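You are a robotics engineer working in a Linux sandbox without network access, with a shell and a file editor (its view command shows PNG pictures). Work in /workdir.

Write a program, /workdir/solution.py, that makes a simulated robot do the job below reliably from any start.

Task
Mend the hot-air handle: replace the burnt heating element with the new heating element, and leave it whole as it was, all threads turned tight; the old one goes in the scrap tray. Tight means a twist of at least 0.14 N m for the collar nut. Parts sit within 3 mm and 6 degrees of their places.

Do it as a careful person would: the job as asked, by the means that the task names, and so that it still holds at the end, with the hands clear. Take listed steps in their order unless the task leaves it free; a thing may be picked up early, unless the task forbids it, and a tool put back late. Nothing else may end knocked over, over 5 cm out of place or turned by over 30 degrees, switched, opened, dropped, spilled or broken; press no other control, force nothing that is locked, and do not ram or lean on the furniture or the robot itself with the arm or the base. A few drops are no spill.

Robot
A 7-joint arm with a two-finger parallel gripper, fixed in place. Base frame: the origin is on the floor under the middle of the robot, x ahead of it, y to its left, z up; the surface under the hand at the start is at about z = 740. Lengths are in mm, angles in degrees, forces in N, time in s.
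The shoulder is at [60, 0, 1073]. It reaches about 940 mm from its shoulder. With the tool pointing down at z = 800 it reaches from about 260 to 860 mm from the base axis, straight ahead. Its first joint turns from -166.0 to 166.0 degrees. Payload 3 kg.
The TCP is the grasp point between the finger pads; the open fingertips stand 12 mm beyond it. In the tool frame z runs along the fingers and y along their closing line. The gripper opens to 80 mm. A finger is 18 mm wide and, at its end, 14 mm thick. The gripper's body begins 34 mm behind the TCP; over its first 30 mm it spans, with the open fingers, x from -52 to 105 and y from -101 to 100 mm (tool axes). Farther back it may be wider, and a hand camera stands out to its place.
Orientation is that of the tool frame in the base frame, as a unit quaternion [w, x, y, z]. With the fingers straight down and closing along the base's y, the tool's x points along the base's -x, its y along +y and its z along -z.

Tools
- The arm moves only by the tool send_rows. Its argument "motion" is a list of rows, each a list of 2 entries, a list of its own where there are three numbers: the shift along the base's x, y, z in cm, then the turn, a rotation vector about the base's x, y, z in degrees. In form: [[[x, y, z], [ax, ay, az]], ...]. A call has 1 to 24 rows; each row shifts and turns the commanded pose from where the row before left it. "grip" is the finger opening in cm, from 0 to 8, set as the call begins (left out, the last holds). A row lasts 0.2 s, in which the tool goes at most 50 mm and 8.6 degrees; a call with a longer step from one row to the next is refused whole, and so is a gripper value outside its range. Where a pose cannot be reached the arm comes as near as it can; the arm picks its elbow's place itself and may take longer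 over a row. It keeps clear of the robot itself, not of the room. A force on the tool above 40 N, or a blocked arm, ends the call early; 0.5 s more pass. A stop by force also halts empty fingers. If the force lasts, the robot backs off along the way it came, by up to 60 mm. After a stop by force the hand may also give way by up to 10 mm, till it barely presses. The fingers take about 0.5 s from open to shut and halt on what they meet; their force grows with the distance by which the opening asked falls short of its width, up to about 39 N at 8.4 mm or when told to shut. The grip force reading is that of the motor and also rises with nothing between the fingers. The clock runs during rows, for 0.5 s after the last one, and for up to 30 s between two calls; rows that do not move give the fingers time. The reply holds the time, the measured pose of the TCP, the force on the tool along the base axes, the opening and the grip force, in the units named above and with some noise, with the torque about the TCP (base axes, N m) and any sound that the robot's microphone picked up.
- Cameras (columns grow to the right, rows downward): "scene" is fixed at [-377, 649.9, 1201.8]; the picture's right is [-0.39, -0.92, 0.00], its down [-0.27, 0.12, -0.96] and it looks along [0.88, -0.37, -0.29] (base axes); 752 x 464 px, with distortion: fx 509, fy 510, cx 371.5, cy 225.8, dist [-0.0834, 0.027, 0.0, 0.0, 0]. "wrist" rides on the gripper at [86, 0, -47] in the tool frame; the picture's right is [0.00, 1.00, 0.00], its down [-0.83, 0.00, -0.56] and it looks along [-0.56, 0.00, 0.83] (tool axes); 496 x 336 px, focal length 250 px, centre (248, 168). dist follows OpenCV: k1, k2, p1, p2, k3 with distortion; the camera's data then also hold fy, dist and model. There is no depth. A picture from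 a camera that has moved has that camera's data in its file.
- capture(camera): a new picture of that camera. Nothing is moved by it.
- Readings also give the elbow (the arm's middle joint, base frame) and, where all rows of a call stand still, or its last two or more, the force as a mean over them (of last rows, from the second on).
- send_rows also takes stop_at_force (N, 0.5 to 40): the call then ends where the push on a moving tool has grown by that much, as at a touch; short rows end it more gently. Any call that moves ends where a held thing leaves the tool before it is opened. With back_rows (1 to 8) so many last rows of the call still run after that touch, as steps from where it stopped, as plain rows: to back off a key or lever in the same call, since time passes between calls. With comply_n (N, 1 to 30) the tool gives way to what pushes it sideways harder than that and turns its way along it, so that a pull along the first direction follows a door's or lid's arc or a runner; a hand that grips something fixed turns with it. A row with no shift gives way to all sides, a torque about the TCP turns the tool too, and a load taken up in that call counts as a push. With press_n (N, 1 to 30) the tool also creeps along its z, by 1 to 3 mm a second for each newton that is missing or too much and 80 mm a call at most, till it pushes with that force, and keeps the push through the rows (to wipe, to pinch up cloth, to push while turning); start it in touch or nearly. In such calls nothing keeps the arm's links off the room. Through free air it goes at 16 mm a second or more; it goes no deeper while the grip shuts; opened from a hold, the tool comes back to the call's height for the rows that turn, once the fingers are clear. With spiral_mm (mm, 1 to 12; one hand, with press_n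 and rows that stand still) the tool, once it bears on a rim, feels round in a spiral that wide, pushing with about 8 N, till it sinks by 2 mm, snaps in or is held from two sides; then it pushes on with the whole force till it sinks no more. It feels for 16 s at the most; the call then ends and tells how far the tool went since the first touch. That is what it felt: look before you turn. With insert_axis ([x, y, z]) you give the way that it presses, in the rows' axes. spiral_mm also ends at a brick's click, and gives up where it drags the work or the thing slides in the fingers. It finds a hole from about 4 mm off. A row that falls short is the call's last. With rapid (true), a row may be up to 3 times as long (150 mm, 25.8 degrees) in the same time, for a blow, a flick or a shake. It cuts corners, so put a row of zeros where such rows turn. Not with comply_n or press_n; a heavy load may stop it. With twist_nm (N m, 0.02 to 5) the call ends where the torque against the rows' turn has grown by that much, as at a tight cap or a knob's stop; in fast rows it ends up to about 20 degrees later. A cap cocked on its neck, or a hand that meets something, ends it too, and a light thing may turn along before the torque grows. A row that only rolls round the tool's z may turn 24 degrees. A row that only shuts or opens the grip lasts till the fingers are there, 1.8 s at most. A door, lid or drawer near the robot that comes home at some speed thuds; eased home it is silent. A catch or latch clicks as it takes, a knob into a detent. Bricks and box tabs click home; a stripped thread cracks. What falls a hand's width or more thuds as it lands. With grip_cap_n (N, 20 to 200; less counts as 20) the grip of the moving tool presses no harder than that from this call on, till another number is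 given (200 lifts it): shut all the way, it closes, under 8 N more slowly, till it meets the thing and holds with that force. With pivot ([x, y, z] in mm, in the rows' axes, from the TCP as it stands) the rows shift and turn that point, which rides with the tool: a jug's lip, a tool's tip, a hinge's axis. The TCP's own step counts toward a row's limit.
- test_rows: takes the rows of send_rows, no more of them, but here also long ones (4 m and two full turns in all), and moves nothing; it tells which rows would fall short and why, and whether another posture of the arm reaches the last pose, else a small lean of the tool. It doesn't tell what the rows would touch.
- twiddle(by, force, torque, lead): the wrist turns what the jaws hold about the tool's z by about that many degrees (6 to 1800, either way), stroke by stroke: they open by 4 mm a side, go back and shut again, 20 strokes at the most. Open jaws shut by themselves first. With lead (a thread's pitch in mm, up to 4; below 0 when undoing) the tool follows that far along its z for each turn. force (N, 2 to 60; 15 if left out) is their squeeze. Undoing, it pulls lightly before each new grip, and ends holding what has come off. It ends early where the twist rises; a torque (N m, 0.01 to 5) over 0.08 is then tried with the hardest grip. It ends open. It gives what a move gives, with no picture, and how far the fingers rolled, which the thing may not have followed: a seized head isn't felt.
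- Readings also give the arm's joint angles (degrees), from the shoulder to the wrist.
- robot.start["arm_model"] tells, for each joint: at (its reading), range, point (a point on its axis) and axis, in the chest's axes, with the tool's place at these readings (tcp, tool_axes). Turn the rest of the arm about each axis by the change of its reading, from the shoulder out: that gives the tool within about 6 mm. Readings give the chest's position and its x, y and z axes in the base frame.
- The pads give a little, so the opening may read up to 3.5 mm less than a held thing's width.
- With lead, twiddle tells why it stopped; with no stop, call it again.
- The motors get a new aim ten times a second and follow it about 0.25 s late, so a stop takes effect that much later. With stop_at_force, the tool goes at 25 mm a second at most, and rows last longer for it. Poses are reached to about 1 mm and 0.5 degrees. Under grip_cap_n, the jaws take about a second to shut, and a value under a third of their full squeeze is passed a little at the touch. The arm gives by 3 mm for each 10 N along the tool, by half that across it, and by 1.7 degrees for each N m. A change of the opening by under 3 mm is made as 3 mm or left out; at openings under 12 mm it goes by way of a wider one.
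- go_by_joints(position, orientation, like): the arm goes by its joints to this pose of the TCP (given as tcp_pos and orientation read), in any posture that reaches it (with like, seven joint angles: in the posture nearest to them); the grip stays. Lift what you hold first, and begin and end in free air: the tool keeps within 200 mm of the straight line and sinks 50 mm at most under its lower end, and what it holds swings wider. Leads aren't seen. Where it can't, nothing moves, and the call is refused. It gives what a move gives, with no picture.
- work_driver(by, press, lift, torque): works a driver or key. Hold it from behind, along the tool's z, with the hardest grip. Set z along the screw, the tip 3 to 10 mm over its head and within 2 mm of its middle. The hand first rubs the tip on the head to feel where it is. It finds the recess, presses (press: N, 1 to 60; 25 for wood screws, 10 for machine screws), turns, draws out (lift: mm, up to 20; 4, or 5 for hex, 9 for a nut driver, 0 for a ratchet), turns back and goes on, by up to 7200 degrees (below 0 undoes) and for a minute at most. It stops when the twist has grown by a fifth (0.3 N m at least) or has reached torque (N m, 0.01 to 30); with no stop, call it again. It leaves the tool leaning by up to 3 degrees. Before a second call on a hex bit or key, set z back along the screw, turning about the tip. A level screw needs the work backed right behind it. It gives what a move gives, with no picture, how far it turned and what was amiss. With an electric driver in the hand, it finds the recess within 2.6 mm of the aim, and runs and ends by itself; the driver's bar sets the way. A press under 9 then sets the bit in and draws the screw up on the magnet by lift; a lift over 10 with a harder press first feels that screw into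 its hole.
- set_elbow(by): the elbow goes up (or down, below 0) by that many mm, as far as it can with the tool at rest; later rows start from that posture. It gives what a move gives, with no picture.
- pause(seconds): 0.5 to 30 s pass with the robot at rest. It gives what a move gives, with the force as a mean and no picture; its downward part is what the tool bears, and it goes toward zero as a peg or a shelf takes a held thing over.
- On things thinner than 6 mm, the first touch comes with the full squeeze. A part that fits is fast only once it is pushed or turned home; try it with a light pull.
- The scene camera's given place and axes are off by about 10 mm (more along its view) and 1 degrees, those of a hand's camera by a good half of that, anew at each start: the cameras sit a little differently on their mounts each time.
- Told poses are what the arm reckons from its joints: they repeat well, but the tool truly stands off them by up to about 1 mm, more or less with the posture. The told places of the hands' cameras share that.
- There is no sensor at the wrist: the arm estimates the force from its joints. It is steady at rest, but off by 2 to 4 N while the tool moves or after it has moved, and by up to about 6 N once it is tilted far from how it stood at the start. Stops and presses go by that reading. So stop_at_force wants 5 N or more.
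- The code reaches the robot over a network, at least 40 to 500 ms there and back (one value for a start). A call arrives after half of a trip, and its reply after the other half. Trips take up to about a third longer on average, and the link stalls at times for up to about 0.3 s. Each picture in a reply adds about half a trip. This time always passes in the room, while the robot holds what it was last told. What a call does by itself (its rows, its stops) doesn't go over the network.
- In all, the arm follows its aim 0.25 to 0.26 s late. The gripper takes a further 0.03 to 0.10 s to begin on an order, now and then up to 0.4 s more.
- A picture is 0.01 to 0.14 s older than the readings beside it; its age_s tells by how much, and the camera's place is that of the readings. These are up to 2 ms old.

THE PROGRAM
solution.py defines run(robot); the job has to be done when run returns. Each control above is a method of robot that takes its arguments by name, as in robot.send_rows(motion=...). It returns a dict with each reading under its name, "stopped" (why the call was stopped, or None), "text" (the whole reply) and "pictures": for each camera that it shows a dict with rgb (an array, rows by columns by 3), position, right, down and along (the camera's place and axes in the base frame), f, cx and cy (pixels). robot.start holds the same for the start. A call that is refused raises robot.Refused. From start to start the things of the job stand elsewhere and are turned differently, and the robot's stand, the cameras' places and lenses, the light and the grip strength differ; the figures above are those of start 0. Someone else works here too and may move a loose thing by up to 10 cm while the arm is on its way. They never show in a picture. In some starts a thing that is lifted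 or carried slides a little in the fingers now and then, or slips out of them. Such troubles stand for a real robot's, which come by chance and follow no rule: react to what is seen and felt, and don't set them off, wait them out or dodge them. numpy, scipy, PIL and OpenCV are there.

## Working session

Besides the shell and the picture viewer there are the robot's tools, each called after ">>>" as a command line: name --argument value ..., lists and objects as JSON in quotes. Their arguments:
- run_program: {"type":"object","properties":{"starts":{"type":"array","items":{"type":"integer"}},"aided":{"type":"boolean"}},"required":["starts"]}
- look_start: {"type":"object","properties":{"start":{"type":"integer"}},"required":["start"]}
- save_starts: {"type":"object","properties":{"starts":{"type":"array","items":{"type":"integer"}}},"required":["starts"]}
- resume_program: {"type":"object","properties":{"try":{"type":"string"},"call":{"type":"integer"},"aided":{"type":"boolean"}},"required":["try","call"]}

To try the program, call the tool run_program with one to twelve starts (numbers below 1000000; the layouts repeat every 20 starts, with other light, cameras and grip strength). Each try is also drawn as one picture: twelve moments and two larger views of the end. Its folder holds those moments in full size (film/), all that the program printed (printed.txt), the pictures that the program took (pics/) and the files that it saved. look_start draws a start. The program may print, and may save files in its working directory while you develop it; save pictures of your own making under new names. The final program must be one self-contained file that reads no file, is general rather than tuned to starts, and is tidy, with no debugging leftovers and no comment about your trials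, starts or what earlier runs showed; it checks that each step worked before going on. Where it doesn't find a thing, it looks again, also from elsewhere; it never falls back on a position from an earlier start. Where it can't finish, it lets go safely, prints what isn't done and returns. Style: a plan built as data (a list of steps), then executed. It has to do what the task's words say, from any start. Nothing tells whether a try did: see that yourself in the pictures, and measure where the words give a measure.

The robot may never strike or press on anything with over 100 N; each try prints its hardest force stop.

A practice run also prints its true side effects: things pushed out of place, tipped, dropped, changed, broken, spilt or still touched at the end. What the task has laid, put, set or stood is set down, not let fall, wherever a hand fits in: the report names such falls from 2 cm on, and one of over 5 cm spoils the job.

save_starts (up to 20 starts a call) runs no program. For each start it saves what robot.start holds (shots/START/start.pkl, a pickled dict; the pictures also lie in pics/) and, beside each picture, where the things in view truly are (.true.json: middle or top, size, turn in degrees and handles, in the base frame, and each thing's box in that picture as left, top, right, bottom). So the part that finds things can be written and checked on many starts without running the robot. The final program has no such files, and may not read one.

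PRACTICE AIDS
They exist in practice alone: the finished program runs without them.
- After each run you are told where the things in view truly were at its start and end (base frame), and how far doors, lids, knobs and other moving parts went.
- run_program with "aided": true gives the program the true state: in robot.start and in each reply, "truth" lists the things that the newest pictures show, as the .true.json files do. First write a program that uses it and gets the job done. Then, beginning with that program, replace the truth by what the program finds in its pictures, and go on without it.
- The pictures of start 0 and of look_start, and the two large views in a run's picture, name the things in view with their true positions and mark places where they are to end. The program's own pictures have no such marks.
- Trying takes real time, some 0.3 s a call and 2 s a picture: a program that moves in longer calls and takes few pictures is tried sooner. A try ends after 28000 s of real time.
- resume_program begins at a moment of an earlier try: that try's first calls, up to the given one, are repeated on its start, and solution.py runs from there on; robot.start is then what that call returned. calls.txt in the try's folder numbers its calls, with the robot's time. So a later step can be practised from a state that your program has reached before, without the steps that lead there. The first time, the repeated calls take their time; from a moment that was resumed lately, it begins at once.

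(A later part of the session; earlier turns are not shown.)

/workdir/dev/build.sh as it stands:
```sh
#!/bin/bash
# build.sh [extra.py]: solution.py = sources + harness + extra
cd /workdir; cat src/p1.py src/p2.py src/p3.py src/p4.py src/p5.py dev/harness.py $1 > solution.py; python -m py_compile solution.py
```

```bash
cd /workdir; sed -n 1,400p src/p5.py
```

```text
# ---------------------------------------------------------------- the job

# Views of the bench: ahead of the handle, to its left, height, and yaw, as seen from the robot.
SURVEY = [(-110, 0, 1070, 0), (-40, 120, 1050, -55), (-40, -120, 1050, 55),
          (0, 0, 975, 70), (0, 0, 975, 0), (0, 0, 975, -70)]
SURVEY_SHIFTS = (0, 70, -70)

GENTLE, FIRM, FULL = 20, 30, 200
HOVER = 50.0
NUT_TILT, NUT_OPENING, NUT_TWIST = 60.0, 55.0, 0.22
PICK_TILT, PICK_ALONG, PICK_OPENING, PICK_ROLL = -45.0, 4.0, 26.0, 48.0
HANDLE = ("grip", "stack")


def first(candidates, trouble):
    for candidate in candidates:
        return candidate
    raise Trouble(trouble)


def fingertip_drop(tilt):
    """How far below the TCP the fingers end."""
    return 12 * np.cos(np.radians(tilt)) + 9 * abs(np.sin(np.radians(tilt)))


def in_hand(element, tcp, axes):
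    """The element's middle, axis and pin-to-pin direction in the tool frame."""
    centre, axis, across = lying_frame(element)
    return (centre - tcp) @ axes, axis @ axes, across @ axes


def lying_grip(lying, hold, yaw, tilt, lift=0.0):
    """The pose that grips a lying part with the fingertips just over what it lies on."""
    height = max(TABLE, lying.centre[2] - lying.part.radius - 2) + fingertip_drop(tilt) + 1.3 + lift
    return make_pose(at_height(lying.centre + hold * heading(lying.yaw), height), lying.yaw + yaw, tilt)


class Job:
    """The steps of the repair, and what has been found out so far."""

    def __init__(self, robot):
        self.robot, self.arm = robot, Arm(robot)
        self.base = at_height(self.arm.kinematics.shoulder, TABLE)
        self.bench = self.holes = self.taken_from = None
        self.on_handle, self.turned = {BARREL, SLEEVE, OLD_ELEMENT}, 0

    # ---- looking

    def searching_views(self):
        for camera in ("scene", "wrist"):
            yield View(self.robot.start["pictures"][camera])
        for facing in (0, 45, 90, 135, -45, -90, -135):
            self.arm.travel(make_pose(at_height(self.base + 450 * heading(facing), TRAVEL_HEIGHT + 80), facing))
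            yield self.arm.look()
            yield self.arm.look("scene")

    def survey_view(self, handle, ahead, left, height, yaw):
        facing = bearing(handle - self.base)
        point = at_height(handle + ahead * heading(facing) + left * heading(facing + 90), height)
        self.arm.travel(make_pose(point, facing + yaw))
        return self.arm.look()

    def find_handle(self):
        places = square_grid(self.base, 860, 6)
        places = places[np.abs(np.linalg.norm(places - self.base, axis=1) - 590) < 270]
        for view in self.searching_views():
            place = spot_handle(view, places)
            if place is not None:
                views = [self.survey_view(place, *SURVEY[0])]
                place = spot_handle(views[0], square_grid(place, 120, 3))
            if place is None:
                continue
            views += [self.survey_view(place, *where) for where in SURVEY[1:]]
            mount, handle, yaw, share = calibrate(views, place)
            if share > 0.6:
                facing = bearing(handle - self.base)
                self.arm.mount = mount
                self.arm.bench = self.bench = Bench(handle, facing + wrap(yaw - facing, 90), views)
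                return
        raise Trouble("the handle was not found")

    def survey(self, shift=0, lost=None):
        """Map the bench anew, from the first viewpoints or from beside them."""
        views = [self.survey_view(self.bench.handle, ahead, left + shift, *rest) for ahead, left, *rest in SURVEY]
        if lost:
            self.bench.find_part(lost, views)
        self.bench.update(views)

    def look_for(self, part):
        """Search the bench for a part that is not where it was; one that is nowhere there is on the handle."""
        self.bench.take(part.name)
        for shift in SURVEY_SHIFTS:
            self.survey(shift, part)
            if part.name in self.bench.obstacles:
                return
        self.restack(self.on_handle | {part})

    def look_at(self, points, yaw, leeway, ignore, tilt=0):
        """A close picture of some points, taken as nearly as may be toward the given heading; or None."""
        middle, cover = np.mean(points, 0), self.arm.cover
        options = lattice([120, 160, 210, 270], range(-leeway, leeway + 1, 15), [-20, 0, 20, 35])
        for distance, twist, lean in sorted(options, key=lambda o: o[0] + 0.7 * abs(o[1]) + abs(o[2] - tilt)):
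            pose = make_pose(middle, yaw + twist, lean)
            axes = tool_axes(pose)
            pose[:3] -= axes @ (CAMERA_PLACE + CAMERA_AXIS * distance)
            rays = np.linspace(points, np.tile(pose[:3] + axes @ CAMERA_PLACE, (len(points), 1)), 40)[2:].reshape(-1, 3)
            if (self.arm.room(pose, cover) > 12 and self.bench.clearance(rays, ignore).min() > 0
                    and self.arm.entry(pose, cover)):
                self.arm.travel(pose)
                return self.arm.look()
        return None

    # ---- gripping and setting down

    def usable(self, pose, opening, ignore=(), spare=0.0):
        """Whether the hand fits at a pose and can come down to it."""
        cover = hand_balls(opening)
        return (self.arm.room(pose, cover, ignore) >= spare
                and self.arm.reaches([moved(pose, UP * HOVER), pose], cover, ignore) is not None)

    def hover(self, pose, opening):
        if opening < self.arm.opening:
            self.arm.open(opening)
        self.arm.travel(moved(pose, UP * HOVER))
        self.arm.open(opening)

    def descend(self, pose):
        """Bring the open fingers down round something."""
        if not self.arm.slide(self.arm.near(pose), 5, stop_at_force=10):
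            raise Trouble("the fingers met something on their way down")
        self.arm.trim()

    def grip(self, width, force, name):
        if abs(self.arm.close(force) - width) > 1.9:
            self.arm.open(width + 16)
            raise Trouble(f"the {name} was not between the fingers")

    def take(self, part, force=GENTLE):
        """Shut the fingers on a part, and note where it came from."""
        self.grip(part.width, force, part.name)
        self.bench.take(part.name)
        self.arm.held, self.taken_from = part, self.arm.pose.copy()

    def touch_down(self, pose, doubt):
        """Lower what is held until it bears; `pose` is where that should be."""
        arm = self.arm
        pose = arm.near(pose)
        if arm.slide(moved(pose, UP * doubt), 4, stop_at_force=7):
            return not arm.slide(moved(pose, -UP * (doubt + 3)), 0.7, stop_at_force=5)
        return True

    def set_down(self, pose, doubt, opening):
        """Carry what is held to a pose, and let it go once it bears there."""
        self.arm.travel(moved(pose, UP * HOVER))
        self.arm.look()  # dbg
        if not self.touch_down(pose, doubt):
            raise Trouble(f"the {self.arm.held.name} found nothing to rest on")
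        print("touch", self.arm.tcp - pose[:3])  # dbg
        self.arm.open(opening)

    def feel_in(self, touch, depth, doubt, fit, tries):
        """Lower what is held at spot after spot, the likeliest first, until it goes in."""
        arm, offsets = self.arm, square_grid(np.zeros(3), 3.5 * doubt, 0.1)
        belief = np.exp(-0.5 * (np.linalg.norm(offsets, axis=1) / doubt) ** 2)
        above = touch[2] + 2.5
        if not arm.slide(moved(touch, UP * 2.5), 2, stop_at_force=6):
            above = arm.tcp[2] + 3
            arm.go(make_pose(at_height(touch, above), *touch[3:]), 5)
        errors = [arm.tcp - arm.pose[:3]]
        for _ in range(tries):
            aim = moved(touch, (offsets[belief.argmax()] - np.mean(errors[-4:], 0)) * [1, 1, 0])
            arm.go(make_pose(at_height(aim, above), *touch[3:]), 5)
            errors.append(arm.tcp - arm.pose[:3])
            if arm.slide(moved(aim, -UP * depth), 0.6, stop_at_force=5):
                print("in", arm.tcp - touch[:3])  # dbg
                return True
            print("miss", arm.tcp - touch[:3], offsets[belief.argmax()], errors[-1])  # dbg
            missed = np.linalg.norm((offsets + touch[:3] - arm.tcp)[:, :2], axis=1)
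            belief *= 1 - 0.9 * np.exp(-(missed / fit) ** 4)
            arm.go(make_pose(at_height(arm.tcp, above), *touch[3:]), 5)
        return False

    def get_clear(self):
        """After trouble: back away, and set down what is still held."""
        arm, part = self.arm, self.arm.held
        arm.take_over()
        if arm.pose[2] < TRAVEL_HEIGHT - 70:
            arm.slide(moved(arm.pose, 60 * UP if part else 15 * UP - 50 * tool_axes(arm.pose)[:, 2]), 5, stop_at_force=25)
        if part and self.taken_from is None:
            self.park(part)
        elif part:
            self.set_down(self.taken_from, 8, part.width + 12)
            arm.rise(HOVER)
        arm.withdraw()

    # ---- the collar nut

    def nut_pose(self, swing, height):
        facing = bearing(self.bench.handle - self.base)
        return self.arm.near(make_pose(at_height(self.bench.handle, height), facing + swing, NUT_TILT))

    def nut_standoff(self, swing):
        pose = self.nut_pose(swing, NUT_TOP + 15)
        return moved(pose, -70 * tool_axes(pose)[:, 2])

    def nut_sweep(self):
        """The widest swing of the hand round the nut that the arm and the bench allow."""
        cover = hand_balls(NUT_OPENING)
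        for low, high in ((35, 135), (40, 120), (45, 105), (55, 100), (-110, -45)):
            middle = self.nut_pose((low + high) / 2, NUT_TOP - 5)
            ends = (self.arm.reaches([self.nut_standoff((low + high) / 2), middle, moved(middle, yaw=side * (high - low) / 2)],
                                     cover, HANDLE) for side in (-1, 1))
            if all(joints is not None and self.arm.kinematics.margin(joints) > 20 for joints in ends):
                return low, high
        raise Trouble("there is no room to turn the collar nut")

    def reach_nut(self, swing, height):
        self.arm.travel(self.nut_standoff(swing))
        self.arm.open(NUT_OPENING)
        if not self.arm.slide(self.nut_pose(swing, height), 5, stop_at_force=12):
            raise Trouble("the fingers met something on their way to the nut")

    def grip_nut(self, swing, height, force):
        self.arm.go(self.nut_pose(swing, height))
        self.arm.trim()
        self.grip(2 * NUT_RADIUS - 0.6, force, "collar nut")

    def leave_nut(self, swing):
        self.arm.go(self.nut_pose(swing, self.arm.pose[2]))
        self.arm.go(self.nut_standoff(swing), 15)

    def unscrew_nut(self):
        """Turn the nut stroke by stroke until a light pull lifts it."""
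        arm, (low, high) = self.arm, self.nut_sweep()
        height, rise = NUT_TOP - 5.5, NUT_PITCH * (high - low) / 360
        self.reach_nut((low + high) / 2, height)
        for _ in range(2000 // (high - low)):
            self.grip_nut(low, height, FIRM)
            arm.slide(moved(arm.pose, UP * rise, high - low))
            height, before = min(height + rise, NUT_TOP), arm.tcp[2]
            arm.slide(moved(arm.pose, UP * 3.5))
            free = arm.tcp[2] - before > 2
            arm.slide(moved(arm.pose, -UP * 3.5))
            arm.open(NUT_OPENING)
            if free:
                self.turned = 0
                return self.leave_nut((low + high) / 2)
        raise Trouble("the collar nut does not come loose")

    def tighten_nut(self):
        """Turn the nut stroke by stroke until the hand feels it hold against the turn."""
        arm, (low, high) = self.arm, self.nut_sweep()
        twists = [0]

        def height():
            return NUT_TOP - 0.5 - min(NUT_PITCH * self.turned / 360, 5)

        self.reach_nut((low + high) / 2, height())
        while twists[-1] < NUT_TWIST and len(twists) < 2200 / (high - low):
            self.grip_nut(high, height(), FIRM if twists[-1] > 0.1 or self.turned > 900 else GENTLE)
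            arm.slide(moved(arm.pose, -UP * 1.5))
            arm.slide(moved(arm.pose, -UP * NUT_PITCH * (high - low) / 360, low - high))
            self.turned, gripped = self.turned + high - low, arm.read("ft_torque")[2]
            arm.open(NUT_OPENING)
            twists.append(gripped - arm.read("ft_torque")[2])
        print("twists", self.turned, *np.round(twists, 2))  # dbg
        self.leave_nut((low + high) / 2)
        arm.look()  # dbg
        if twists[-1] < NUT_TWIST:
            raise Trouble("the collar nut does not get tight")
        if self.turned < 720:
            self.unscrew_nut()
            raise Trouble("the collar nut got tight too early")

    # ---- parts that stand

    def restack(self, parts):
        self.on_handle = parts
        self.bench.stand("stack", self.bench.handle, 12, max([SOCKET_TOP] + [part.seat + part.length for part in parts]))

    def upright_pose(self, point, opening, ignore):
        """A pose with the fingers straight down at a point."""
        poses = (make_pose(point, self.bench.yaw + twist, tilt) for tilt in (0,) for twist in (0, 30, -30, 60, -60, 90, -90, 135, -135, 180))
        return first((pose for pose in poses if self.usable(pose, opening, ignore, 1)), "there is no room for the hand")

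    def carry_upright(self, part):
        self.arm.load = balls(lattice([0], [0], np.linspace(0, part.grip - 4, 5)), part.radius)

    def take_off(self, part):
        """Lift a part off the handle from above."""
        arm = self.arm
        pose = self.upright_pose(at_height(self.bench.handle, part.seat + part.grip), part.width + 20, ("stack",))
        self.hover(pose, part.width + 20)
        self.restack(self.on_handle - {part})
        self.descend(pose)
        self.take(part)
        self.taken_from = None
        arm.look()  # dbg
        if not arm.slide(moved(arm.pose, UP * 12), 2, stop_at_force=32):
            arm.open(part.width + 20)
            self.restack(self.on_handle | {part})
            raise Trouble(f"the {part.name} does not come off")
        arm.rise(self.bench.posts["stack"][2] - part.seat + 8, 10)
        self.carry_upright(part)
        arm.look()  # dbg

    def check_standing(self, part):
        """Look down on a part that should stand on the bench; returns where to grip it."""
        place, _, top = self.bench.posts[part.name]
        found = fit_bore(self.arm.look(), at_height(place, top), part.bore)
        if found is None:
            self.bench.take(part.name)
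            raise Trouble(f"the {part.name} does not stand where it should")
        self.bench.stand(part.name, found, part.radius, top)
        return found - UP * (part.length - part.grip)

    def take_up(self, part):
        """Lift a part that stands on the bench."""
        place, _, top = self.bench.posts[part.name]
        pose = self.upright_pose(at_height(place, top - part.length + part.grip), part.width + 20, (part.name,))
        self.hover(pose, part.width + 20)
        pose[:3] = self.check_standing(part)
        self.descend(pose)
        self.take(part)
        self.arm.rise(40, 8)
        self.carry_upright(part)

    def fetch(self, part):
        """Get the barrel or the sleeve upright into the hand, wherever it is."""
        if part not in self.on_handle and part.name not in self.bench.posts:
            self.look_for(part)
        if part.name in self.bench.lying:
            self.stand_up(part)
        if part in self.on_handle:
            self.take_off(part)
        else:
            self.take_up(part)

    def parking_spots(self):
        """Free spots on the robot's side of the handle and away from the new element, the best first."""
        bench = self.bench
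        liked = bench.handle + np.array([-140, -90]) @ bench.axes

        def cost(spot):
            crowding = sum(max(0, 190 - np.linalg.norm(spot - lying.centre)) for lying in bench.lying.values())
            return np.linalg.norm(spot - liked) + 4 * crowding + 3 * max(0, 380 - np.linalg.norm(spot - self.base))

        return sorted(bench.free_spots(35), key=cost)

    def park(self, part):
        """Stand the held part on a free spot."""
        poses = (make_pose(spot + UP * part.grip, self.bench.yaw + twist) for spot in self.parking_spots() for twist in (0, 90, -90))
        pose = first((pose for pose in poses if self.usable(pose, part.width + 20, spare=20)), f"there is no place for the {part.name}")
        self.set_down(pose, 4, part.width + 20)
        self.bench.stand(part.name, self.arm.tcp, part.radius, TABLE + part.length)
        self.arm.go(self.arm.near(moved(pose, UP * HOVER)), 15)
        self.check_standing(part)

    def set_aside(self, part):
        self.fetch(part)
        self.park(part)

    def put_back(self, part):
        """Fetch a part and slide it down over what stands on the handle."""
        arm, bench = self.arm, self.bench
        self.fetch(part)
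        seated = self.upright_pose(at_height(bench.handle, part.seat + part.grip), part.width + 20, ("stack",))
        touch = moved(seated, UP * (bench.posts["stack"][2] - part.seat))
        arm.travel(moved(touch, UP * 20))
        arm.look()  # dbg
        if not self.feel_in(arm.near(touch), 8, 0.8, 0.6, 14):
            raise Trouble(f"the {part.name} does not go on")
        self.touch_down(make_pose(at_height(arm.pose, seated[2]), *arm.pose[3:]), 3)
        print("seated", arm.tcp - seated[:3], arm.sounds)  # dbg
        if arm.tcp[2] > seated[2] + 12:
            raise Trouble(f"the {part.name} sticks on its way down")
        arm.open(part.width + 20)
        self.restack(self.on_handle | {part})
        arm.go(make_pose(at_height(arm.pose, seated[2] + HOVER), *arm.pose[3:]), 15)
        if fit_bore(arm.look(), at_height(bench.handle, part.seat + part.length), part.bore) is None:
            raise Trouble(f"the {part.name} is not seen in its place")

    # ---- parts that lie

    def any_grips(self, lying):
        """Grips for a lying part, the plainest first: pose, opening, where along it, and skew."""
        part = lying.part
        options = lattice([0, 15, -15, 28, -28], [0, 15, -15, 30, -30, 45, -45], lying.holds, [0, 180], [0, 3.5, 7])
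        for skew, tilt, hold, flip, lift in sorted(options, key=lambda o: abs(o[0]) + abs(o[1]) / 3 + abs(o[2]) / 2 + 4 * o[4]):
            pose = lying_grip(lying, hold, skew + flip, tilt, lift)
            aligned = at_height(pose[:3], lying.centre[2] + 3) + np.outer(np.linspace(-28, 28, 7) - hold, heading(lying.yaw + skew))
            if pose[2] - fingertip_drop(tilt) < lying.centre[2] - 1.5 and (
                    skew == 0 or self.bench.clearance(aligned, (part.name, "mat")).min() > part.width / 2):
                for play in (6, 4):
                    opening = (part.width + 24 * abs(np.sin(np.radians(skew)))) / np.cos(np.radians(skew)) + 2 * play
                    if self.usable(pose, opening, (part.name,), 0.4):
                        yield pose, opening, hold, skew

    def lift_lying(self, part, pose, opening, force=GENTLE):
        self.hover(pose, opening)
```

```bash
cd /workdir; sed -n 401,800p src/p5.py
```

```text
        self.arm.look()  # dbg
        self.descend(pose)
        self.take(part, force)
        self.arm.look()  # dbg
        self.arm.rise(40, 8)
        self.arm.load = balls([[0, 0, 0]], 36)

    def relay(self, lying, places):
        """Lay a lying part at the first of some (point, heading) places that the hand reaches."""
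        part = lying.part
        grip, opening, hold, skew = first(self.any_grips(lying), f"there is no room to grip the {part.name}")
        height = max(grip[2] - lying.centre[2] + 0.9 * part.radius, fingertip_drop(grip[4]) + 1.5)
        poses = ((make_pose(point + hold * heading(yaw) + UP * height, grip[3] - skew - lying.yaw + yaw, grip[4]), point, yaw)
                 for point, yaw in places)
        pose, point, yaw = first((found for found in poses if self.usable(found[0], part.width + 9, (part.name,))),
                                 f"there is no place to lay the {part.name}")
        print("grip", grip, opening, hold, skew, "lay", pose)  # dbg
        self.lift_lying(part, grip, opening)
        self.set_down(pose, 2, part.width + 9)
        self.bench.lay(lying._replace(centre=point + UP * part.width / 2, yaw=yaw))
        self.arm.rise(HOVER)

    def open_places(self, lying, suits):
        """Places on the open table where a part would lie as a test wants it."""
        liked = self.bench.handle + np.array([-110, 130]) @ self.bench.axes
        spots = self.bench.free_spots(lying.part.length / 2 + 18)
        for spot in sorted(spots, key=lambda spot: np.linalg.norm(spot - liked) + abs(np.linalg.norm(spot - self.base) - 540))[:60]:
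            for twist in (-90, 90, -60, 60, -120, 120, 180, -30, 30, 0):
                yaw = bearing(spot - self.base) + twist
                if suits(lying._replace(centre=spot + UP * lying.part.width / 2, yaw=yaw)):
                    yield spot, yaw

    def raising_grips(self, lying, spare):
        """Grips near a lying part's top from which the hand can lean over by a right angle."""
        ways = [lying] if lying.part is BARREL else [lying._replace(yaw=lying.yaw + flip, holds=(-19,)) for flip in (0, 180)]
        for way, lift in itertools.product(ways, (0, 3.5)):
            pose = lying_grip(way, way.holds[0], 0, 20, lift)
            if self.usable(pose, lying.part.width + 14, (lying.part.name,), 0.4) and self.elbow_room(pose, lying.part) > spare:
                yield way, pose

    def elbow_room(self, pose, part):
        """How far the hand stays from all but the table and the part."""
        return self.bench.clearance(pose[:3] + hand_balls(part.width + 14)[:, :3] @ tool_axes(pose).T, (part.name,)).min()

    def stand_up(self, part):
        """Stand a lying barrel or sleeve on its foot."""
        arm, bench = self.arm, self.bench
        if not any(self.raising_grips(bench.lying[part.name], 0)):
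            self.relay(bench.lying[part.name], self.open_places(bench.lying[part.name], lambda new: any(self.raising_grips(new, 20))))
            self.look_for(part)
        if part.name not in bench.lying:
            return
        lying, grip = first(self.raising_grips(bench.lying[part.name], 0), f"there is no room to raise the {part.name}")
        foot = (lying.centre + part.length / 2 * heading(lying.yaw) - grip[:3]) @ tool_axes(grip)

        def poses():
            for spot, twist, lean in itertools.product(self.parking_spots()[:40], (180, 135, -135, 90, -90), (8, 0) if part is BARREL else (0,)):
                pose = make_pose(spot, bearing(spot - self.base) + twist, grip[4] - 90 - lean)
                yield spot, moved(pose, -tool_axes(moved(pose, tilt=lean)) @ foot)

        spot, pose = first((found for found in poses() if self.usable(found[1], part.width + 24, (part.name,), 2)
                            and self.elbow_room(found[1], part) > 12), f"there is no place to stand the {part.name}")
        print("raise", grip, pose)  # dbg
        self.lift_lying(part, grip, part.width + 14, FIRM)
        arm.load = balls(np.linspace(0, 1, 4)[:, None] * foot, part.radius)
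        self.set_down(pose, 8, part.width + 24)
        bench.stand(part.name, spot, part.radius, TABLE + part.length)
        arm.look()  # dbg
        arm.go(moved(arm.pose, 15 * UP - 45 * tool_axes(arm.pose)[:, 2]), 8)

    # ---- the old element

    def tray(self):
        for shift in SURVEY_SHIFTS:
            if self.bench.tray is None:
                self.survey(shift)
        if self.bench.tray is None:
            raise Trouble("the scrap tray was not found")
        return self.bench.tray

    def tray_places(self):
        """Points and headings at which an element lies clear of the tray's walls, the most central first."""
        centre, yaw = self.tray()
        for twist, ahead, left in sorted(lattice(range(0, 360, 30), [-20, 0, 20], [-12, 0, 12]),
                                         key=lambda o: abs(wrap(o[0], 180)) / 4 + abs(o[1]) / 4 + abs(o[2]) / 2):
            middle = at_height(centre + ahead * heading(yaw) + left * heading(yaw + 90), TRAY_FLOOR)
            axis = middle + UP * 10 + np.outer(np.linspace(-27, 27, 5), heading(yaw + twist))
            if self.bench.clearance(axis, ("tray floor", OLD_ELEMENT.name)).min() > 11:
                yield middle, yaw + twist

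    def lean_in_tray(self, part):
        """Lean the held element on the tray's floor, and let it lie down there."""
        def poses():
            for tilt in (-40, -30, -20):
                for middle, yaw in self.tray_places():
                    pose = make_pose(middle - 27 * heading(yaw) + UP * 1.5, yaw, tilt)
                    yield moved(pose, -part.grip * tool_axes(pose)[:, 2])

        for _ in range(2):
            pose = first((pose for pose in poses() if self.usable(pose, part.width + 10, spare=3)), "the scrap tray is out of reach")
            self.arm.travel(moved(pose, UP * HOVER))
            if self.bench.tray_is_there(self.arm.look()):
                break
            self.bench.tray = None
        self.set_down(pose, 4, part.width + 10)
        self.arm.rise(HOVER)

    def scrap_old_element(self):
        bench, part = self.bench, OLD_ELEMENT
        if part not in self.on_handle:
            self.look_for(part)
        if part in self.on_handle:
            self.take_off(part)
            self.lean_in_tray(part)
        elif bench.floor(bench.lying[part.name].centre) != TRAY_FLOOR or any(self.any_grips(bench.lying[part.name])):
            self.relay(bench.lying[part.name], self.tray_places())
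        else:
            return
        if not bench.tray_holds(self.arm.look(), part):
            raise Trouble("the old element is not seen in the scrap tray")

    # ---- the new element

    def find_holes(self):
        top = at_height(self.bench.handle, SOCKET_TOP)
        for yaw in (0, 90, -90):
            view = self.look_at([top], self.bench.yaw + yaw, 45, HANDLE, -20)
            if view is not None:
                _, self.holes, share = fit_socket([view], top)
                print("holes", self.holes - self.bench.yaw, share)  # dbg
                if share > 0.6:
                    return
        raise Trouble("the socket's holes were not seen")

    def note_element(self, element):
        self.bench.lay(Lying(NEW_ELEMENT, element[:3], element[3]))
        return self.bench.lying[NEW_ELEMENT.name]

    def locate_element(self):
        """[x, y, z, yaw, rise, roll] of the lying element, from two close pictures."""
        name = NEW_ELEMENT.name
        for shift in (None, *SURVEY_SHIFTS):
            if shift is not None:
                self.survey(shift)
            if name not in self.bench.lying:
                continue
            _, centre, yaw, _ = self.bench.lying[name]
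            ends = np.array([centre + k * 24 * heading(yaw) for k in (-1, 0, 1)]) + 4 * UP
            views = [self.look_at(ends, self.bench.yaw, 180, (name,))]
            facing = self.arm.pose[3]
            for side in sorted((75, -75), key=lambda side: abs(wrap(facing + side - self.bench.yaw))):
                if views[0] is not None and len(views) < 2:
                    views += filter(None, [self.look_at(ends, facing + side, 30, (name,))])
            element = views[0] and fit_lying_element(views, centre, yaw)
            if element is not None:
                return element
        raise Trouble("the new element was not found")

    def pick_way(self, centre, pin_yaw):
        """Two viewpoints, a pose overhead and the leaning grip from which the element can be turned upright."""
        point = at_height(centre + PICK_ALONG * heading(pin_yaw), TABLE + fingertip_drop(PICK_TILT) + 1.3)
        grip = make_pose(point, pin_yaw + 180, PICK_TILT)
        views = [moved(grip, 32 * UP - 42 * heading(pin_yaw) + side * 30 * heading(pin_yaw + 90)) for side in (1, -1)]
        return [*views, moved(grip, HOVER * UP), grip]

    def can_pick(self, lying, spare):
        """Whether the element lies on the bare table with room to roll it and to grip it leaning."""
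        way, cover = self.pick_way(lying.centre, lying.yaw), hand_balls(PICK_OPENING + 4)
        if (abs(lying.centre[2] - TABLE - BODY_RADIUS) > 1.5 or self.elbow_room(way[-1], lying.part) < spare
                or self.bench.clearance(lying.centre + np.outer([-24, 0, 28], heading(lying.yaw)), (lying.part.name,)).min() < 22):
            return False
        joints = self.arm.reaches(way, cover, (lying.part.name,))
        return joints is not None and self.arm.kinematics.margin(joints) > 20

    def plug_poses(self, held, socket):
        """Both poses in which the held element's pins just touch their holes."""
        centre, axis, across = held
        tilt = np.degrees(np.arctan2(axis[0], axis[2]))
        yaw = self.holes - bearing(tool_axes(make_pose(socket, 0, tilt)) @ across)
        for pose in (make_pose(socket, yaw, tilt), make_pose(socket, yaw + 180, tilt)):
            yield moved(pose, -tool_axes(pose) @ (centre + axis * (BODY_LENGTH / 2 + PIN_LENGTH)))

    def plug_pose(self, held):
        """How much play the arm has in the better of them, and that pose."""
        plays = [(0, 0, None)]
        for pose in self.plug_poses(held, at_height(self.bench.handle, SOCKET_TOP)):
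            joints = self.arm.reaches([moved(pose, UP * 35), moved(pose, -UP * 4)], hand_balls(PICK_OPENING), HANDLE)
            if joints is not None:
                plays.append((self.arm.kinematics.margin(joints), len(plays), pose))
        return max(plays)[::2]

    def measure_element(self, element):
        """Measure the element from the posture in which it is gripped."""
        views = []
        for pose in self.pick_way(element[:3], element[3])[:2]:
            self.arm.travel(pose)
            views.append(self.arm.look())
        found = fit_lying_element(views, element[:3], element[3])
        if found is None or abs(wrap(found[3] - element[3])) > 20:
            raise Trouble("the new element is no longer where it was")
        element, share = fit_element(views, found, [1, 1, 1, 1, 0.2, 8])
        print("stereo", element, share)  # dbg
        self.note_element(element)
        return element

    def roll_element(self, element, angle):
        """Roll the element about its axis under the shut fingertips."""
        arm, way = self.arm, -BODY_RADIUS * np.radians(angle) * heading(element[3] + 90)
        pose = make_pose(element[:3] - way / 2 + UP * (BODY_RADIUS + fingertip_drop(PICK_TILT)), element[3] + 180, PICK_TILT)
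        arm.travel(moved(pose, UP * 20))
        arm.close(GENTLE)
        if self.touch_down(pose, 3):
            arm.slide(moved(arm.pose, -UP * 1.5))
            arm.slide(moved(arm.pose, 2 * way), 2)
        arm.rise(20, 3)
        arm.open(PICK_OPENING)
        return element + np.r_[way, 0, 0, angle]

    def ready_element(self):
        """Lay and roll the element so that its pins can be seen apart in the hand and brought over their holes."""
        element = self.locate_element()
        lying = self.note_element(element)
        if not self.can_pick(lying, 6):
            self.relay(lying, self.open_places(lying, lambda new: self.can_pick(new, 25)))
            element = self.locate_element()

        def play(roll, doubt):
            grip = self.pick_way(element[:3], element[3])[-1]
            return min(self.plug_pose(in_hand(np.r_[element[:5], roll + k * doubt], grip[:3], tool_axes(grip)))[0] for k in (-1, 1))

        for _ in range(5):
            element = self.measure_element(element)
            roll = wrap(element[5], 180)
            if abs(abs(roll) - PICK_ROLL) < 13 and play(roll, 6) > 14:
                return element
            goal = max((PICK_ROLL, -PICK_ROLL), key=lambda goal: min(play(goal, 10), 22) - abs(wrap(goal - roll, 180)) / 100)
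            element = self.roll_element(element, wrap(goal - roll, 180))
        raise Trouble("the new element does not roll as it should")

    def plug_element(self, element):
        """Pick the lying element up, turn it upright and set its pins in the socket."""
        arm, grip = self.arm, self.pick_way(element[:3], element[3])[-1]
        self.hover(grip, PICK_OPENING)
        self.descend(grip)
        self.take(NEW_ELEMENT, FULL)
        first_view, hand = arm.look(), (arm.tcp, arm.axes)
        element, share = fit_held_element([first_view], element)
        print("held", element, share)  # dbg
        held = in_hand(element, *hand)
        pose = self.plug_pose(held)[1]
        if share < 0.6 or pose is None:
            raise Trouble("the new element does not sit well in the fingers")
        arm.rise(40, 8)
        arm.look()  # dbg
        arm.load = balls(held[0] + np.outer([-24, 0, 24], held[1]), 10)
        views = []
        for side in (1, -1):
            arm.travel(moved(pose, 35 * UP + side * 30 * heading(pose[3] + 90)))
            views.append(arm.look())
        socket, _, share = fit_socket(views, at_height(self.bench.handle, SOCKET_TOP), self.holes)
        print("socket", socket - self.bench.handle, _ - self.holes, share, pose)  # dbg
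        for view in views:  # measure the element again, as if the hand had not moved
            view.place, view.axes = first_view.place, first_view.axes
        element, share = fit_held_element(views, element)
        print("held again", element, share)  # dbg
        if share > 0.55:
            held = in_hand(element, *hand)
        pose = arm.near(min(self.plug_poses(held, socket), key=lambda other: abs(wrap(other[3] - pose[3]))))
        arm.go(moved(pose, 25 * UP))
        if not self.feel_in(pose, 4.5, 0.7, 0.45, 14):
            raise Trouble("the pins did not find their holes")
        arm.open(PICK_OPENING)
        self.restack({NEW_ELEMENT})
        arm.go(moved(arm.pose, 10 * UP - 55 * tool_axes(arm.pose)[:, 2]), 12)

    def press_element(self):
        """Push on the element's top with the shut fingertips until it snaps home."""
        arm, part = self.arm, NEW_ELEMENT
        pose = self.upright_pose(at_height(self.bench.handle, part.seat + part.length + fingertip_drop(0)), 0, ("stack",))
        arm.travel(moved(pose, UP * 30))
        arm.close(GENTLE)
        if not self.touch_down(pose, 5):
            self.restack(set())
            raise Trouble("the new element does not stand in the socket")
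        print("top", arm.tcp - pose[:3])  # dbg
        before = arm.lift
        for _ in range(20):
            if arm.sounds[-1:] == ["snap"] or arm.lift - before > 28:
                break
            arm.slide(moved(arm.pose, -UP), 0.5)
        print("pressed", arm.sounds, arm.tcp - pose[:3], arm.lift - before)  # dbg
        home = arm.sounds[-1:] == ["snap"] or arm.tcp[2] < pose[2] + 1.2
        arm.rise(40, 6)
        if not home:
            raise Trouble("the new element does not go home")
        arm.sounds.clear()

    def fit_new_element(self):
        if NEW_ELEMENT not in self.on_handle:
            self.plug_element(self.ready_element())
        self.press_element()

    def check_element(self):
        """If the element was heard to come loose under the sleeve or the barrel, go back and press it again."""
        if "pop" in self.arm.sounds:
            for part in (BARREL, SLEEVE):
                if part in self.on_handle:
                    self.set_aside(part)
            self.press_element()
        for part in (SLEEVE, BARREL):
            if part not in self.on_handle:
                self.put_back(part)
        if "pop" in self.arm.sounds:
            raise Trouble("the new element has come loose")

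    def finish(self):
        self.arm.withdraw()


PLAN = [
    ("find the handle and map the bench", Job.find_handle),
    ("unscrew the collar nut", Job.unscrew_nut),
    ("stand the barrel aside, with the nut on it", Job.set_aside, BARREL),
    ("stand the sleeve aside", Job.set_aside, SLEEVE),
    ("lay the burnt element in the scrap tray", Job.scrap_old_element),
    ("look how the socket's holes lie", Job.find_holes),
    ("plug the new element in and press it home", Job.fit_new_element),
    ("put the sleeve back", Job.put_back, SLEEVE),
    ("put the barrel back", Job.put_back, BARREL),
    ("make sure that the element has stayed home", Job.check_element),
    ("screw the collar nut tight", Job.tighten_nut),
    ("take the hand clear", Job.finish),
]
ATTEMPTS = 5


def carry_out(job, step, arguments):
    """Do one step, getting clear and beginning it again after trouble; returns whether it was done."""
    for _ in range(ATTEMPTS):
        try:
            step(job, *arguments)
            return True
        except (Trouble, job.robot.Refused) as trouble:
            print(f"Trouble: {trouble}.")
        for _ in range(3):
            try:
                job.get_clear()
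                break
            except (Trouble, job.robot.Refused) as trouble:
                print(f"Trouble in getting clear: {trouble}.")
    return False


def run(robot):
    warnings.simplefilter("ignore", RuntimeWarning)
    job = Job(robot)
    for index, (_, step, *arguments) in enumerate(PLAN):
        if not carry_out(job, step, arguments):
            print("Stopped. Not done: " + "; ".join(title for title, *_ in PLAN[index:]) + ".")
            return
    print("The handle is mended.")
```

```bash
cd /workdir; for f in harness.py dd.py h4.py drop.py rep.py fake.py sh.py ut.py; do echo "#### $f"; cat dev/$f; done; ls runs/026_start25 runs/026_start25/pics | head -30; du -sh runs shots; ls shots | head -30
```

```text
#### harness.py


# ======== dev harness
import pickle, os, sys, time, traceback, builtins
np.set_printoptions(precision=1, suppress=True, linewidth=200)
class Rec:
    def __init__(s, robot, replay=None):
        s.r = robot; s.calls = []; s.replay = replay or []
        s.start = s.replay[0][2] if s.replay else robot.start
        s.calls.append(('start', {}, s.start)); s.Refused = robot.Refused; s.log = open('log.txt', 'w')
    def __getattr__(s, name):
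        def f(**k):
            n = len(s.calls)
            if n < len(s.replay):
                assert s.replay[n][0] == name, (n, name, s.replay[n][0])
                r = s.replay[n][2]
            else:
                try: r = getattr(s.r, name)(**k)
                except s.Refused as e:
                    s.log.write(f'{n} {name} REFUSED {e}\n'); raise
            s.calls.append((name, k, r))
            fr = sys._getframe(1); st = []
            while fr and len(st) < 6:
                if fr.f_code.co_name not in ('run', '_run', '<module>', 'send', 'follow'): st.append(fr.f_code.co_name)
                else:
                    if fr.f_code.co_name in ('run', '_run'): break
                fr = fr.f_back
            kk = {a: b for a, b in k.items() if a not in ('motion', 'position', 'orientation', 'like')}
            if name == 'capture':
                tr = [(t['name'][:12], t['centre'], t['yaw'], t.get('tilt')) for t in r.get('truth') or [] if any(w in t['name'] for w in ('element', 'nut', 'barrel', 'sleeve'))]
                s.log.write(f"{n} PIC {'<'.join(st)} {tr}\n")
            else:
                s.log.write(f"{n} t{r['t']} {'<'.join(st)} {kk} p{r['tcp_pos']} F{r['ft_force']} Tz{r['ft_torque'][2]} w{r['gripper_width']} q{np.int32(r['joint angles'])} {r['stopped'] or ''} {r.get('heard') or ''}\n")
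            s.log.flush(); return r
        return f
_run = run
def run(robot):
    replay = pickle.load(open(REPLAY[0] + '/calls.pkl', 'rb'))[:REPLAY[1] + 1] if REPLAY else None
    rec = Rec(robot, replay)
    def pr(*a):
        rec.log.write('## ' + ' '.join(str(x) for x in a) + '\n')
        if a and str(a[0]).startswith(SHOW): builtins.print(*a)
    globals()['print'] = pr
    try: _run(rec)
    except Exception: builtins.print(traceback.format_exc()[-900:])
    finally:
        if hasattr(robot, 'send_rows'): pickle.dump(rec.calls, open('calls.pkl', 'wb'))
REPLAY = None
SHOW = ('Stopped', 'Trouble', 'The handle')
#### dd.py
from ut import *
import copy
def sets(d):
    c=calls(d); P=[n for n in pics(c)]; out=[P[:6]]
    for i,n in enumerate(P):
        if 'scene' in c[n][2]['pictures'] and i>6: out.append(P[i-6:i])
    return c,out
def warp(old,new):
    g=np.stack(np.meshgrid(np.arange(496),np.arange(336)),-1); r=np.concatenate([(g-new.centre)/new.focal,np.ones((336,496,1))],-1)@new.axes.T
    t=np.clip((TABLE+4-new.place[2])/np.minimum(r[...,2:],-1e-3),0,2000); v=copy.copy(new); v.rgb=np.nan_to_num(old.colours(new.place+t*r),nan=100); return v
def tru(c,S):
    T={}
    for n in S:
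        for t in c[n][2]['truth']: T[t['name']]=t
    return T
def build():
    D=[]
    for s in (25,26,28,29,30,31,32,33,34,35):
        c,S=sets(f'026_start{s}'); m,H,yaw,sh=calib(c); f=bearing(H-[60,0,0]); V0=[vw(c,n,m) for n in S[0]]
        for k in range(1,len(S)):
            V=[vw(c,n,m) for n in S[k]]; D.append(dict(s=s,k=k,H=H,yaw=f+wrap(yaw-f,90),V=V,V0=V0,W=[warp(a,b) for a,b in zip(V0,V)],T=tru(c,S[k])))
    return D
if __name__=='__main__':
    D=build(); pickle.dump([{k:([x.__dict__ for x in v] if k in('V','V0','W') else v) for k,v in d.items()} for d in D],open('/tmp/drops.pkl','wb'))
    for d in D:
        b=Bench(d['H'],d['yaw']); o=[]
        def col(p):
            x=np.nanmedian([v.colours(np.array([p],float),cv2.GaussianBlur(v.rgb,(0,0),1))[0]/b.white(v) for v in d['V']],0); return f"{x[1]:.2f} {np.log(x[0]/x[1]):.2f} {np.log(x[2]/x[1]):.2f}"
        o.append('wood '+col(d['H']+np.array([-80,-80])@b.axes*1.0+0*UP))
        for n in ('mica sleeve','steel barrel','collar nut','burnt heating element','scrap'):
            t=d['T'].get(n); p=t and (t.get('centre') or t.get('top'))
            if t and p[2]<800 and (d['k']==3 or n!='scrap'): o.append(f"{n[:5]}({t.get('tilt')}) "+col(p))
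        if d['k']==3 or d['k']==2 and d['s'] in (25,28,33,34): print(d['s'],*o,sep=' | ')
#### h4.py
from ut import *
def V(x): v=View.__new__(View); v.__dict__=x; return v
D=[{k:([V(x) for x in v] if k in('V','V0','W') else v) for k,v in d.items()} for d in pickle.load(open('/tmp/drops.pkl','rb'))]
import builtins
def print(*a): builtins.print(*a,end=' ')
import fake; fake.print=print
if __name__=='__main__':
  for d in D:
    b=Bench(d['H'],d['yaw'],d['V0']); part,name={1:(BARREL,'steel barrel'),2:(SLEEVE,'mica sleeve'),3:(OLD_ELEMENT,'burnt heating element')}[d['k']]
    b.stand('stack',d['H'],12,912 if d['k']<3 else 861); t=d['T'].get(name); nut=d['T'].get('collar nut'); t0=time.time()
    print(d['s']); b.find_part(part,d['V']); f=b.lying.get(part.name)
    builtins.print('| true',t and (t['centre'],t['yaw']+90,t.get('tilt')), (np.round((np.array(nut['centre'])-t['centre'])[:2]@heading(f.yaw)[:2]) if d['k']==1 and t and f else ''),round(time.time()-t0,1))
#### drop.py

# ---- dev: drop each part on its way and survey
import random
def _drop(job, part, top):
    arm, b = job.arm, job.bench
    random.seed(int(abs(job.robot.start['pictures']['wrist']['rgb'].astype(int).sum())) + int(top))
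    job.take_off(part, top)
    goal = make_pose(at_height(b.handle + np.array([-140, -90]) @ b.axes + np.r_[[random.uniform(-30, 30), random.uniform(-40, 240)] @ b.axes], arm.pose[2] - random.uniform(0, 70)), arm.pose[3])
    if part is OLD_ELEMENT: goal[:2] = b.tray[0][:2]
    f = random.choice([0.0, 0.1, 0.25, 0.4, 0.55, 0.7, 0.85]) if part is not BARREL else random.uniform(0.3, 0.9)
    mid = arm.pose + f * (goal - arm.pose); mid[2] = arm.pose[2] if f < 0.3 else mid[2]
    arm.slide(mid)
    step = random.choice([8, 15, 30]); end = moved(mid, unit(goal[:3] - mid[:3]) * step * 4)
    if f >= 0.3:
        arm.slide(moved(mid, -unit(goal[:3] - mid[:3]) * step * [1, 1, 0])); arm.slide(end, step, grip=(part.width + 6) / 10)
    arm.open(50); print('dropped', part.name, f, step, arm.sounds[-3:])
    arm.withdraw()
    for where in SURVEY: job.survey_view(b.handle, *where)
    arm.look('scene')
PLAN = PLAN[:2] + [('d', _drop, BARREL, SLEEVE.top), ('d', _drop, SLEEVE, OLD_ELEMENT.top), ('d', _drop, OLD_ELEMENT, SOCKET_TOP)]
#### rep.py
"""offline replay of a try's calls through the current sources: rep.py TRY [N]"""
import sys,pickle,os
d='/workdir/runs/'+sys.argv[1]
src=''.join(open(f'/workdir/src/p{i}.py').read() for i in (1,2,3,4,5))
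open('/tmp/all.py','w').write(src); exec(compile(src,'/tmp/all.py','exec'))
np.set_printoptions(precision=2,suppress=True,linewidth=200)
class End(Exception): pass
class Rep:
    class Refused(Exception): pass
    def __init__(s,n=None): s.c=pickle.load(open(d+'/calls.pkl','rb'))[:n]; s.start=s.c[0][2]; s.n=0
    def __getattr__(s,name):
        def f(**k):
            s.n+=1
            if s.n>=len(s.c): raise End
            assert s.c[s.n][0]==name,(s.n,name,s.c[s.n][0]); return s.c[s.n][2]
        return f
_J=Job.__init__
def J(s,r): _J(s,r); globals()['job']=s
Job.__init__=J
def go(n=None):
    global R; R=Rep(n)
    try: run(R)
    except End: pass
if __name__=='__main__':
    go(int(sys.argv[2])+1 if len(sys.argv)>2 and sys.argv[2].isdigit() else None)
    if sys.argv[-1].endswith('.py'): exec(open(sys.argv[-1]).read())
#### fake.py
"""kinematic stand-in for planning tests"""
import sys,pickle; sys.path.insert(0,'/workdir/dev')
from data import *
exec(''.join(open(f'/workdir/src/p{i}.py').read() for i in (1,2,3,4,5)))
warnings.simplefilter('ignore'); np.set_printoptions(precision=0,suppress=True,linewidth=200)
import time
class R: pass
def job_for(s):
    r=R(); r.start=start(s); j=Job(r)
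    V=[View(load(s,'v%d'%i)['pic'],CAL[s][:6]) for i in range(6)]; H=at_height(CAL[s][6:8],TABLE); f=bearing(H-j.base)
    j.bench=j.arm.bench=Bench(H,f+wrap(CAL[s][8]-f,90),V)
    a=j.arm; a.moves=[]
    def nop(*x,**k): return True
    def travel(p): a.pose=p.copy(); a.moves.append(p); a.reading=dict(a.reading,tcp_pos=p[:3])
    a.travel=travel; a.slide=lambda p,*x,**k:(travel(p),True)[1]; a.go=lambda p,*x,**k:travel(p); a.trim=a.look=a.open=nop; j.grip=j.check_hold=nop
    j.touch_down=lambda p,d:(travel(p),True)[1]
    return j
CAL=pickle.load(open('/workdir/dev/cal.pkl','rb'))
#### sh.py
# sh.py TRY cols scale crop n...
from ut import *
c=calls(sys.argv[1]); cols=int(sys.argv[2]); k=float(sys.argv[3]); x0,y0,x1,y1=map(int,sys.argv[4].split(',')) if ',' in sys.argv[4] else (0,0,2000,2000)
ims=[]
for n in map(int,sys.argv[5:]):
    im=list(c[n][2]['pictures'].values())[0]['rgb'][y0:y1,x0:x1,::-1]
    if 'wrist' in c[n][2]['pictures']: im=im[::-1,::-1]
    im=cv2.resize(im,None,fx=k,fy=k,interpolation=cv2.INTER_CUBIC); cv2.putText(im,str(n),(3,14),0,.5,(0,0,255),1); ims.append(im)
sheet(ims,'/workdir/dev/m0.png',cols,1600)
#### ut.py
from fake import *
from vis import sheet
np.set_printoptions(precision=2,suppress=True,linewidth=200)
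def calls(d): return pickle.load(open(f'/workdir/runs/{d}/calls.pkl','rb'))
def pics(c): return [n for n,x in enumerate(c) if x[0]=='capture']
def calib(c):
    P=pics(c)[:6]; V=[View(c[n][2]['pictures']['wrist']) for n in P]
    pl=spot_handle(V[0],square_grid(at_height(c[P[3]-1][2]['tcp_pos'],TABLE),60,3)); return calibrate(V,pl)
def vw(c,n,m): return View(c[n][2]['pictures']['wrist'],m)
def draw(v,outl,reach=2,k=5,pad=8):
    im=cv2.resize(v.rgb.astype(np.uint8)[:,:,::-1],None,fx=k,fy=k,interpolation=cv2.INTER_CUBIC); al=[]
    for o in outl:
        px,n,w=v.edges(o,reach)
        for p,q,ww in zip(v.pixels(o.points),px,w):
            if np.abs(p).max()<2000: cv2.circle(im,tuple(np.int32((p+.5)*k)),2,(0,0,255),-1); al.append(p*k)
            if ww>0: cv2.circle(im,tuple(np.int32((q+.5)*k)),1,(255,0,0),-1)
    lo=np.maximum(np.min(al,0)-pad*k,0).astype(int); hi=(np.max(al,0)+pad*k).astype(int); return im[lo[1]:hi[1],lo[0]:hi[0]]
runs/026_start25:
calls.pkl
calls.txt
film.png
log.txt
printed.txt
solution.py
760M	runs
89M	shots
0
1
10
11
12
13
14
15
16
17
18
19
2
20
21
22
23
24
25
26
27
28
29
3
30
31
32
33
34
35ls: cannot access 'runs/026_start25/pics': No such file or directory
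```

```bash
cd /workdir; cp -r src dev/src_ctx5a; bash dev/build.sh; cd dev; python dd.py >/dev/null 2>&1; ls -la /tmp/drops.pkl; ls -la ../runs/026_start25/calls.pkl
```

```text
-rw-r--r-- 1 agent agent 696120303 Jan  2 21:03 /tmp/drops.pkl
-rw-r--r-- 1 agent agent 16686011 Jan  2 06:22 ../runs/026_start25/calls.pkl
```

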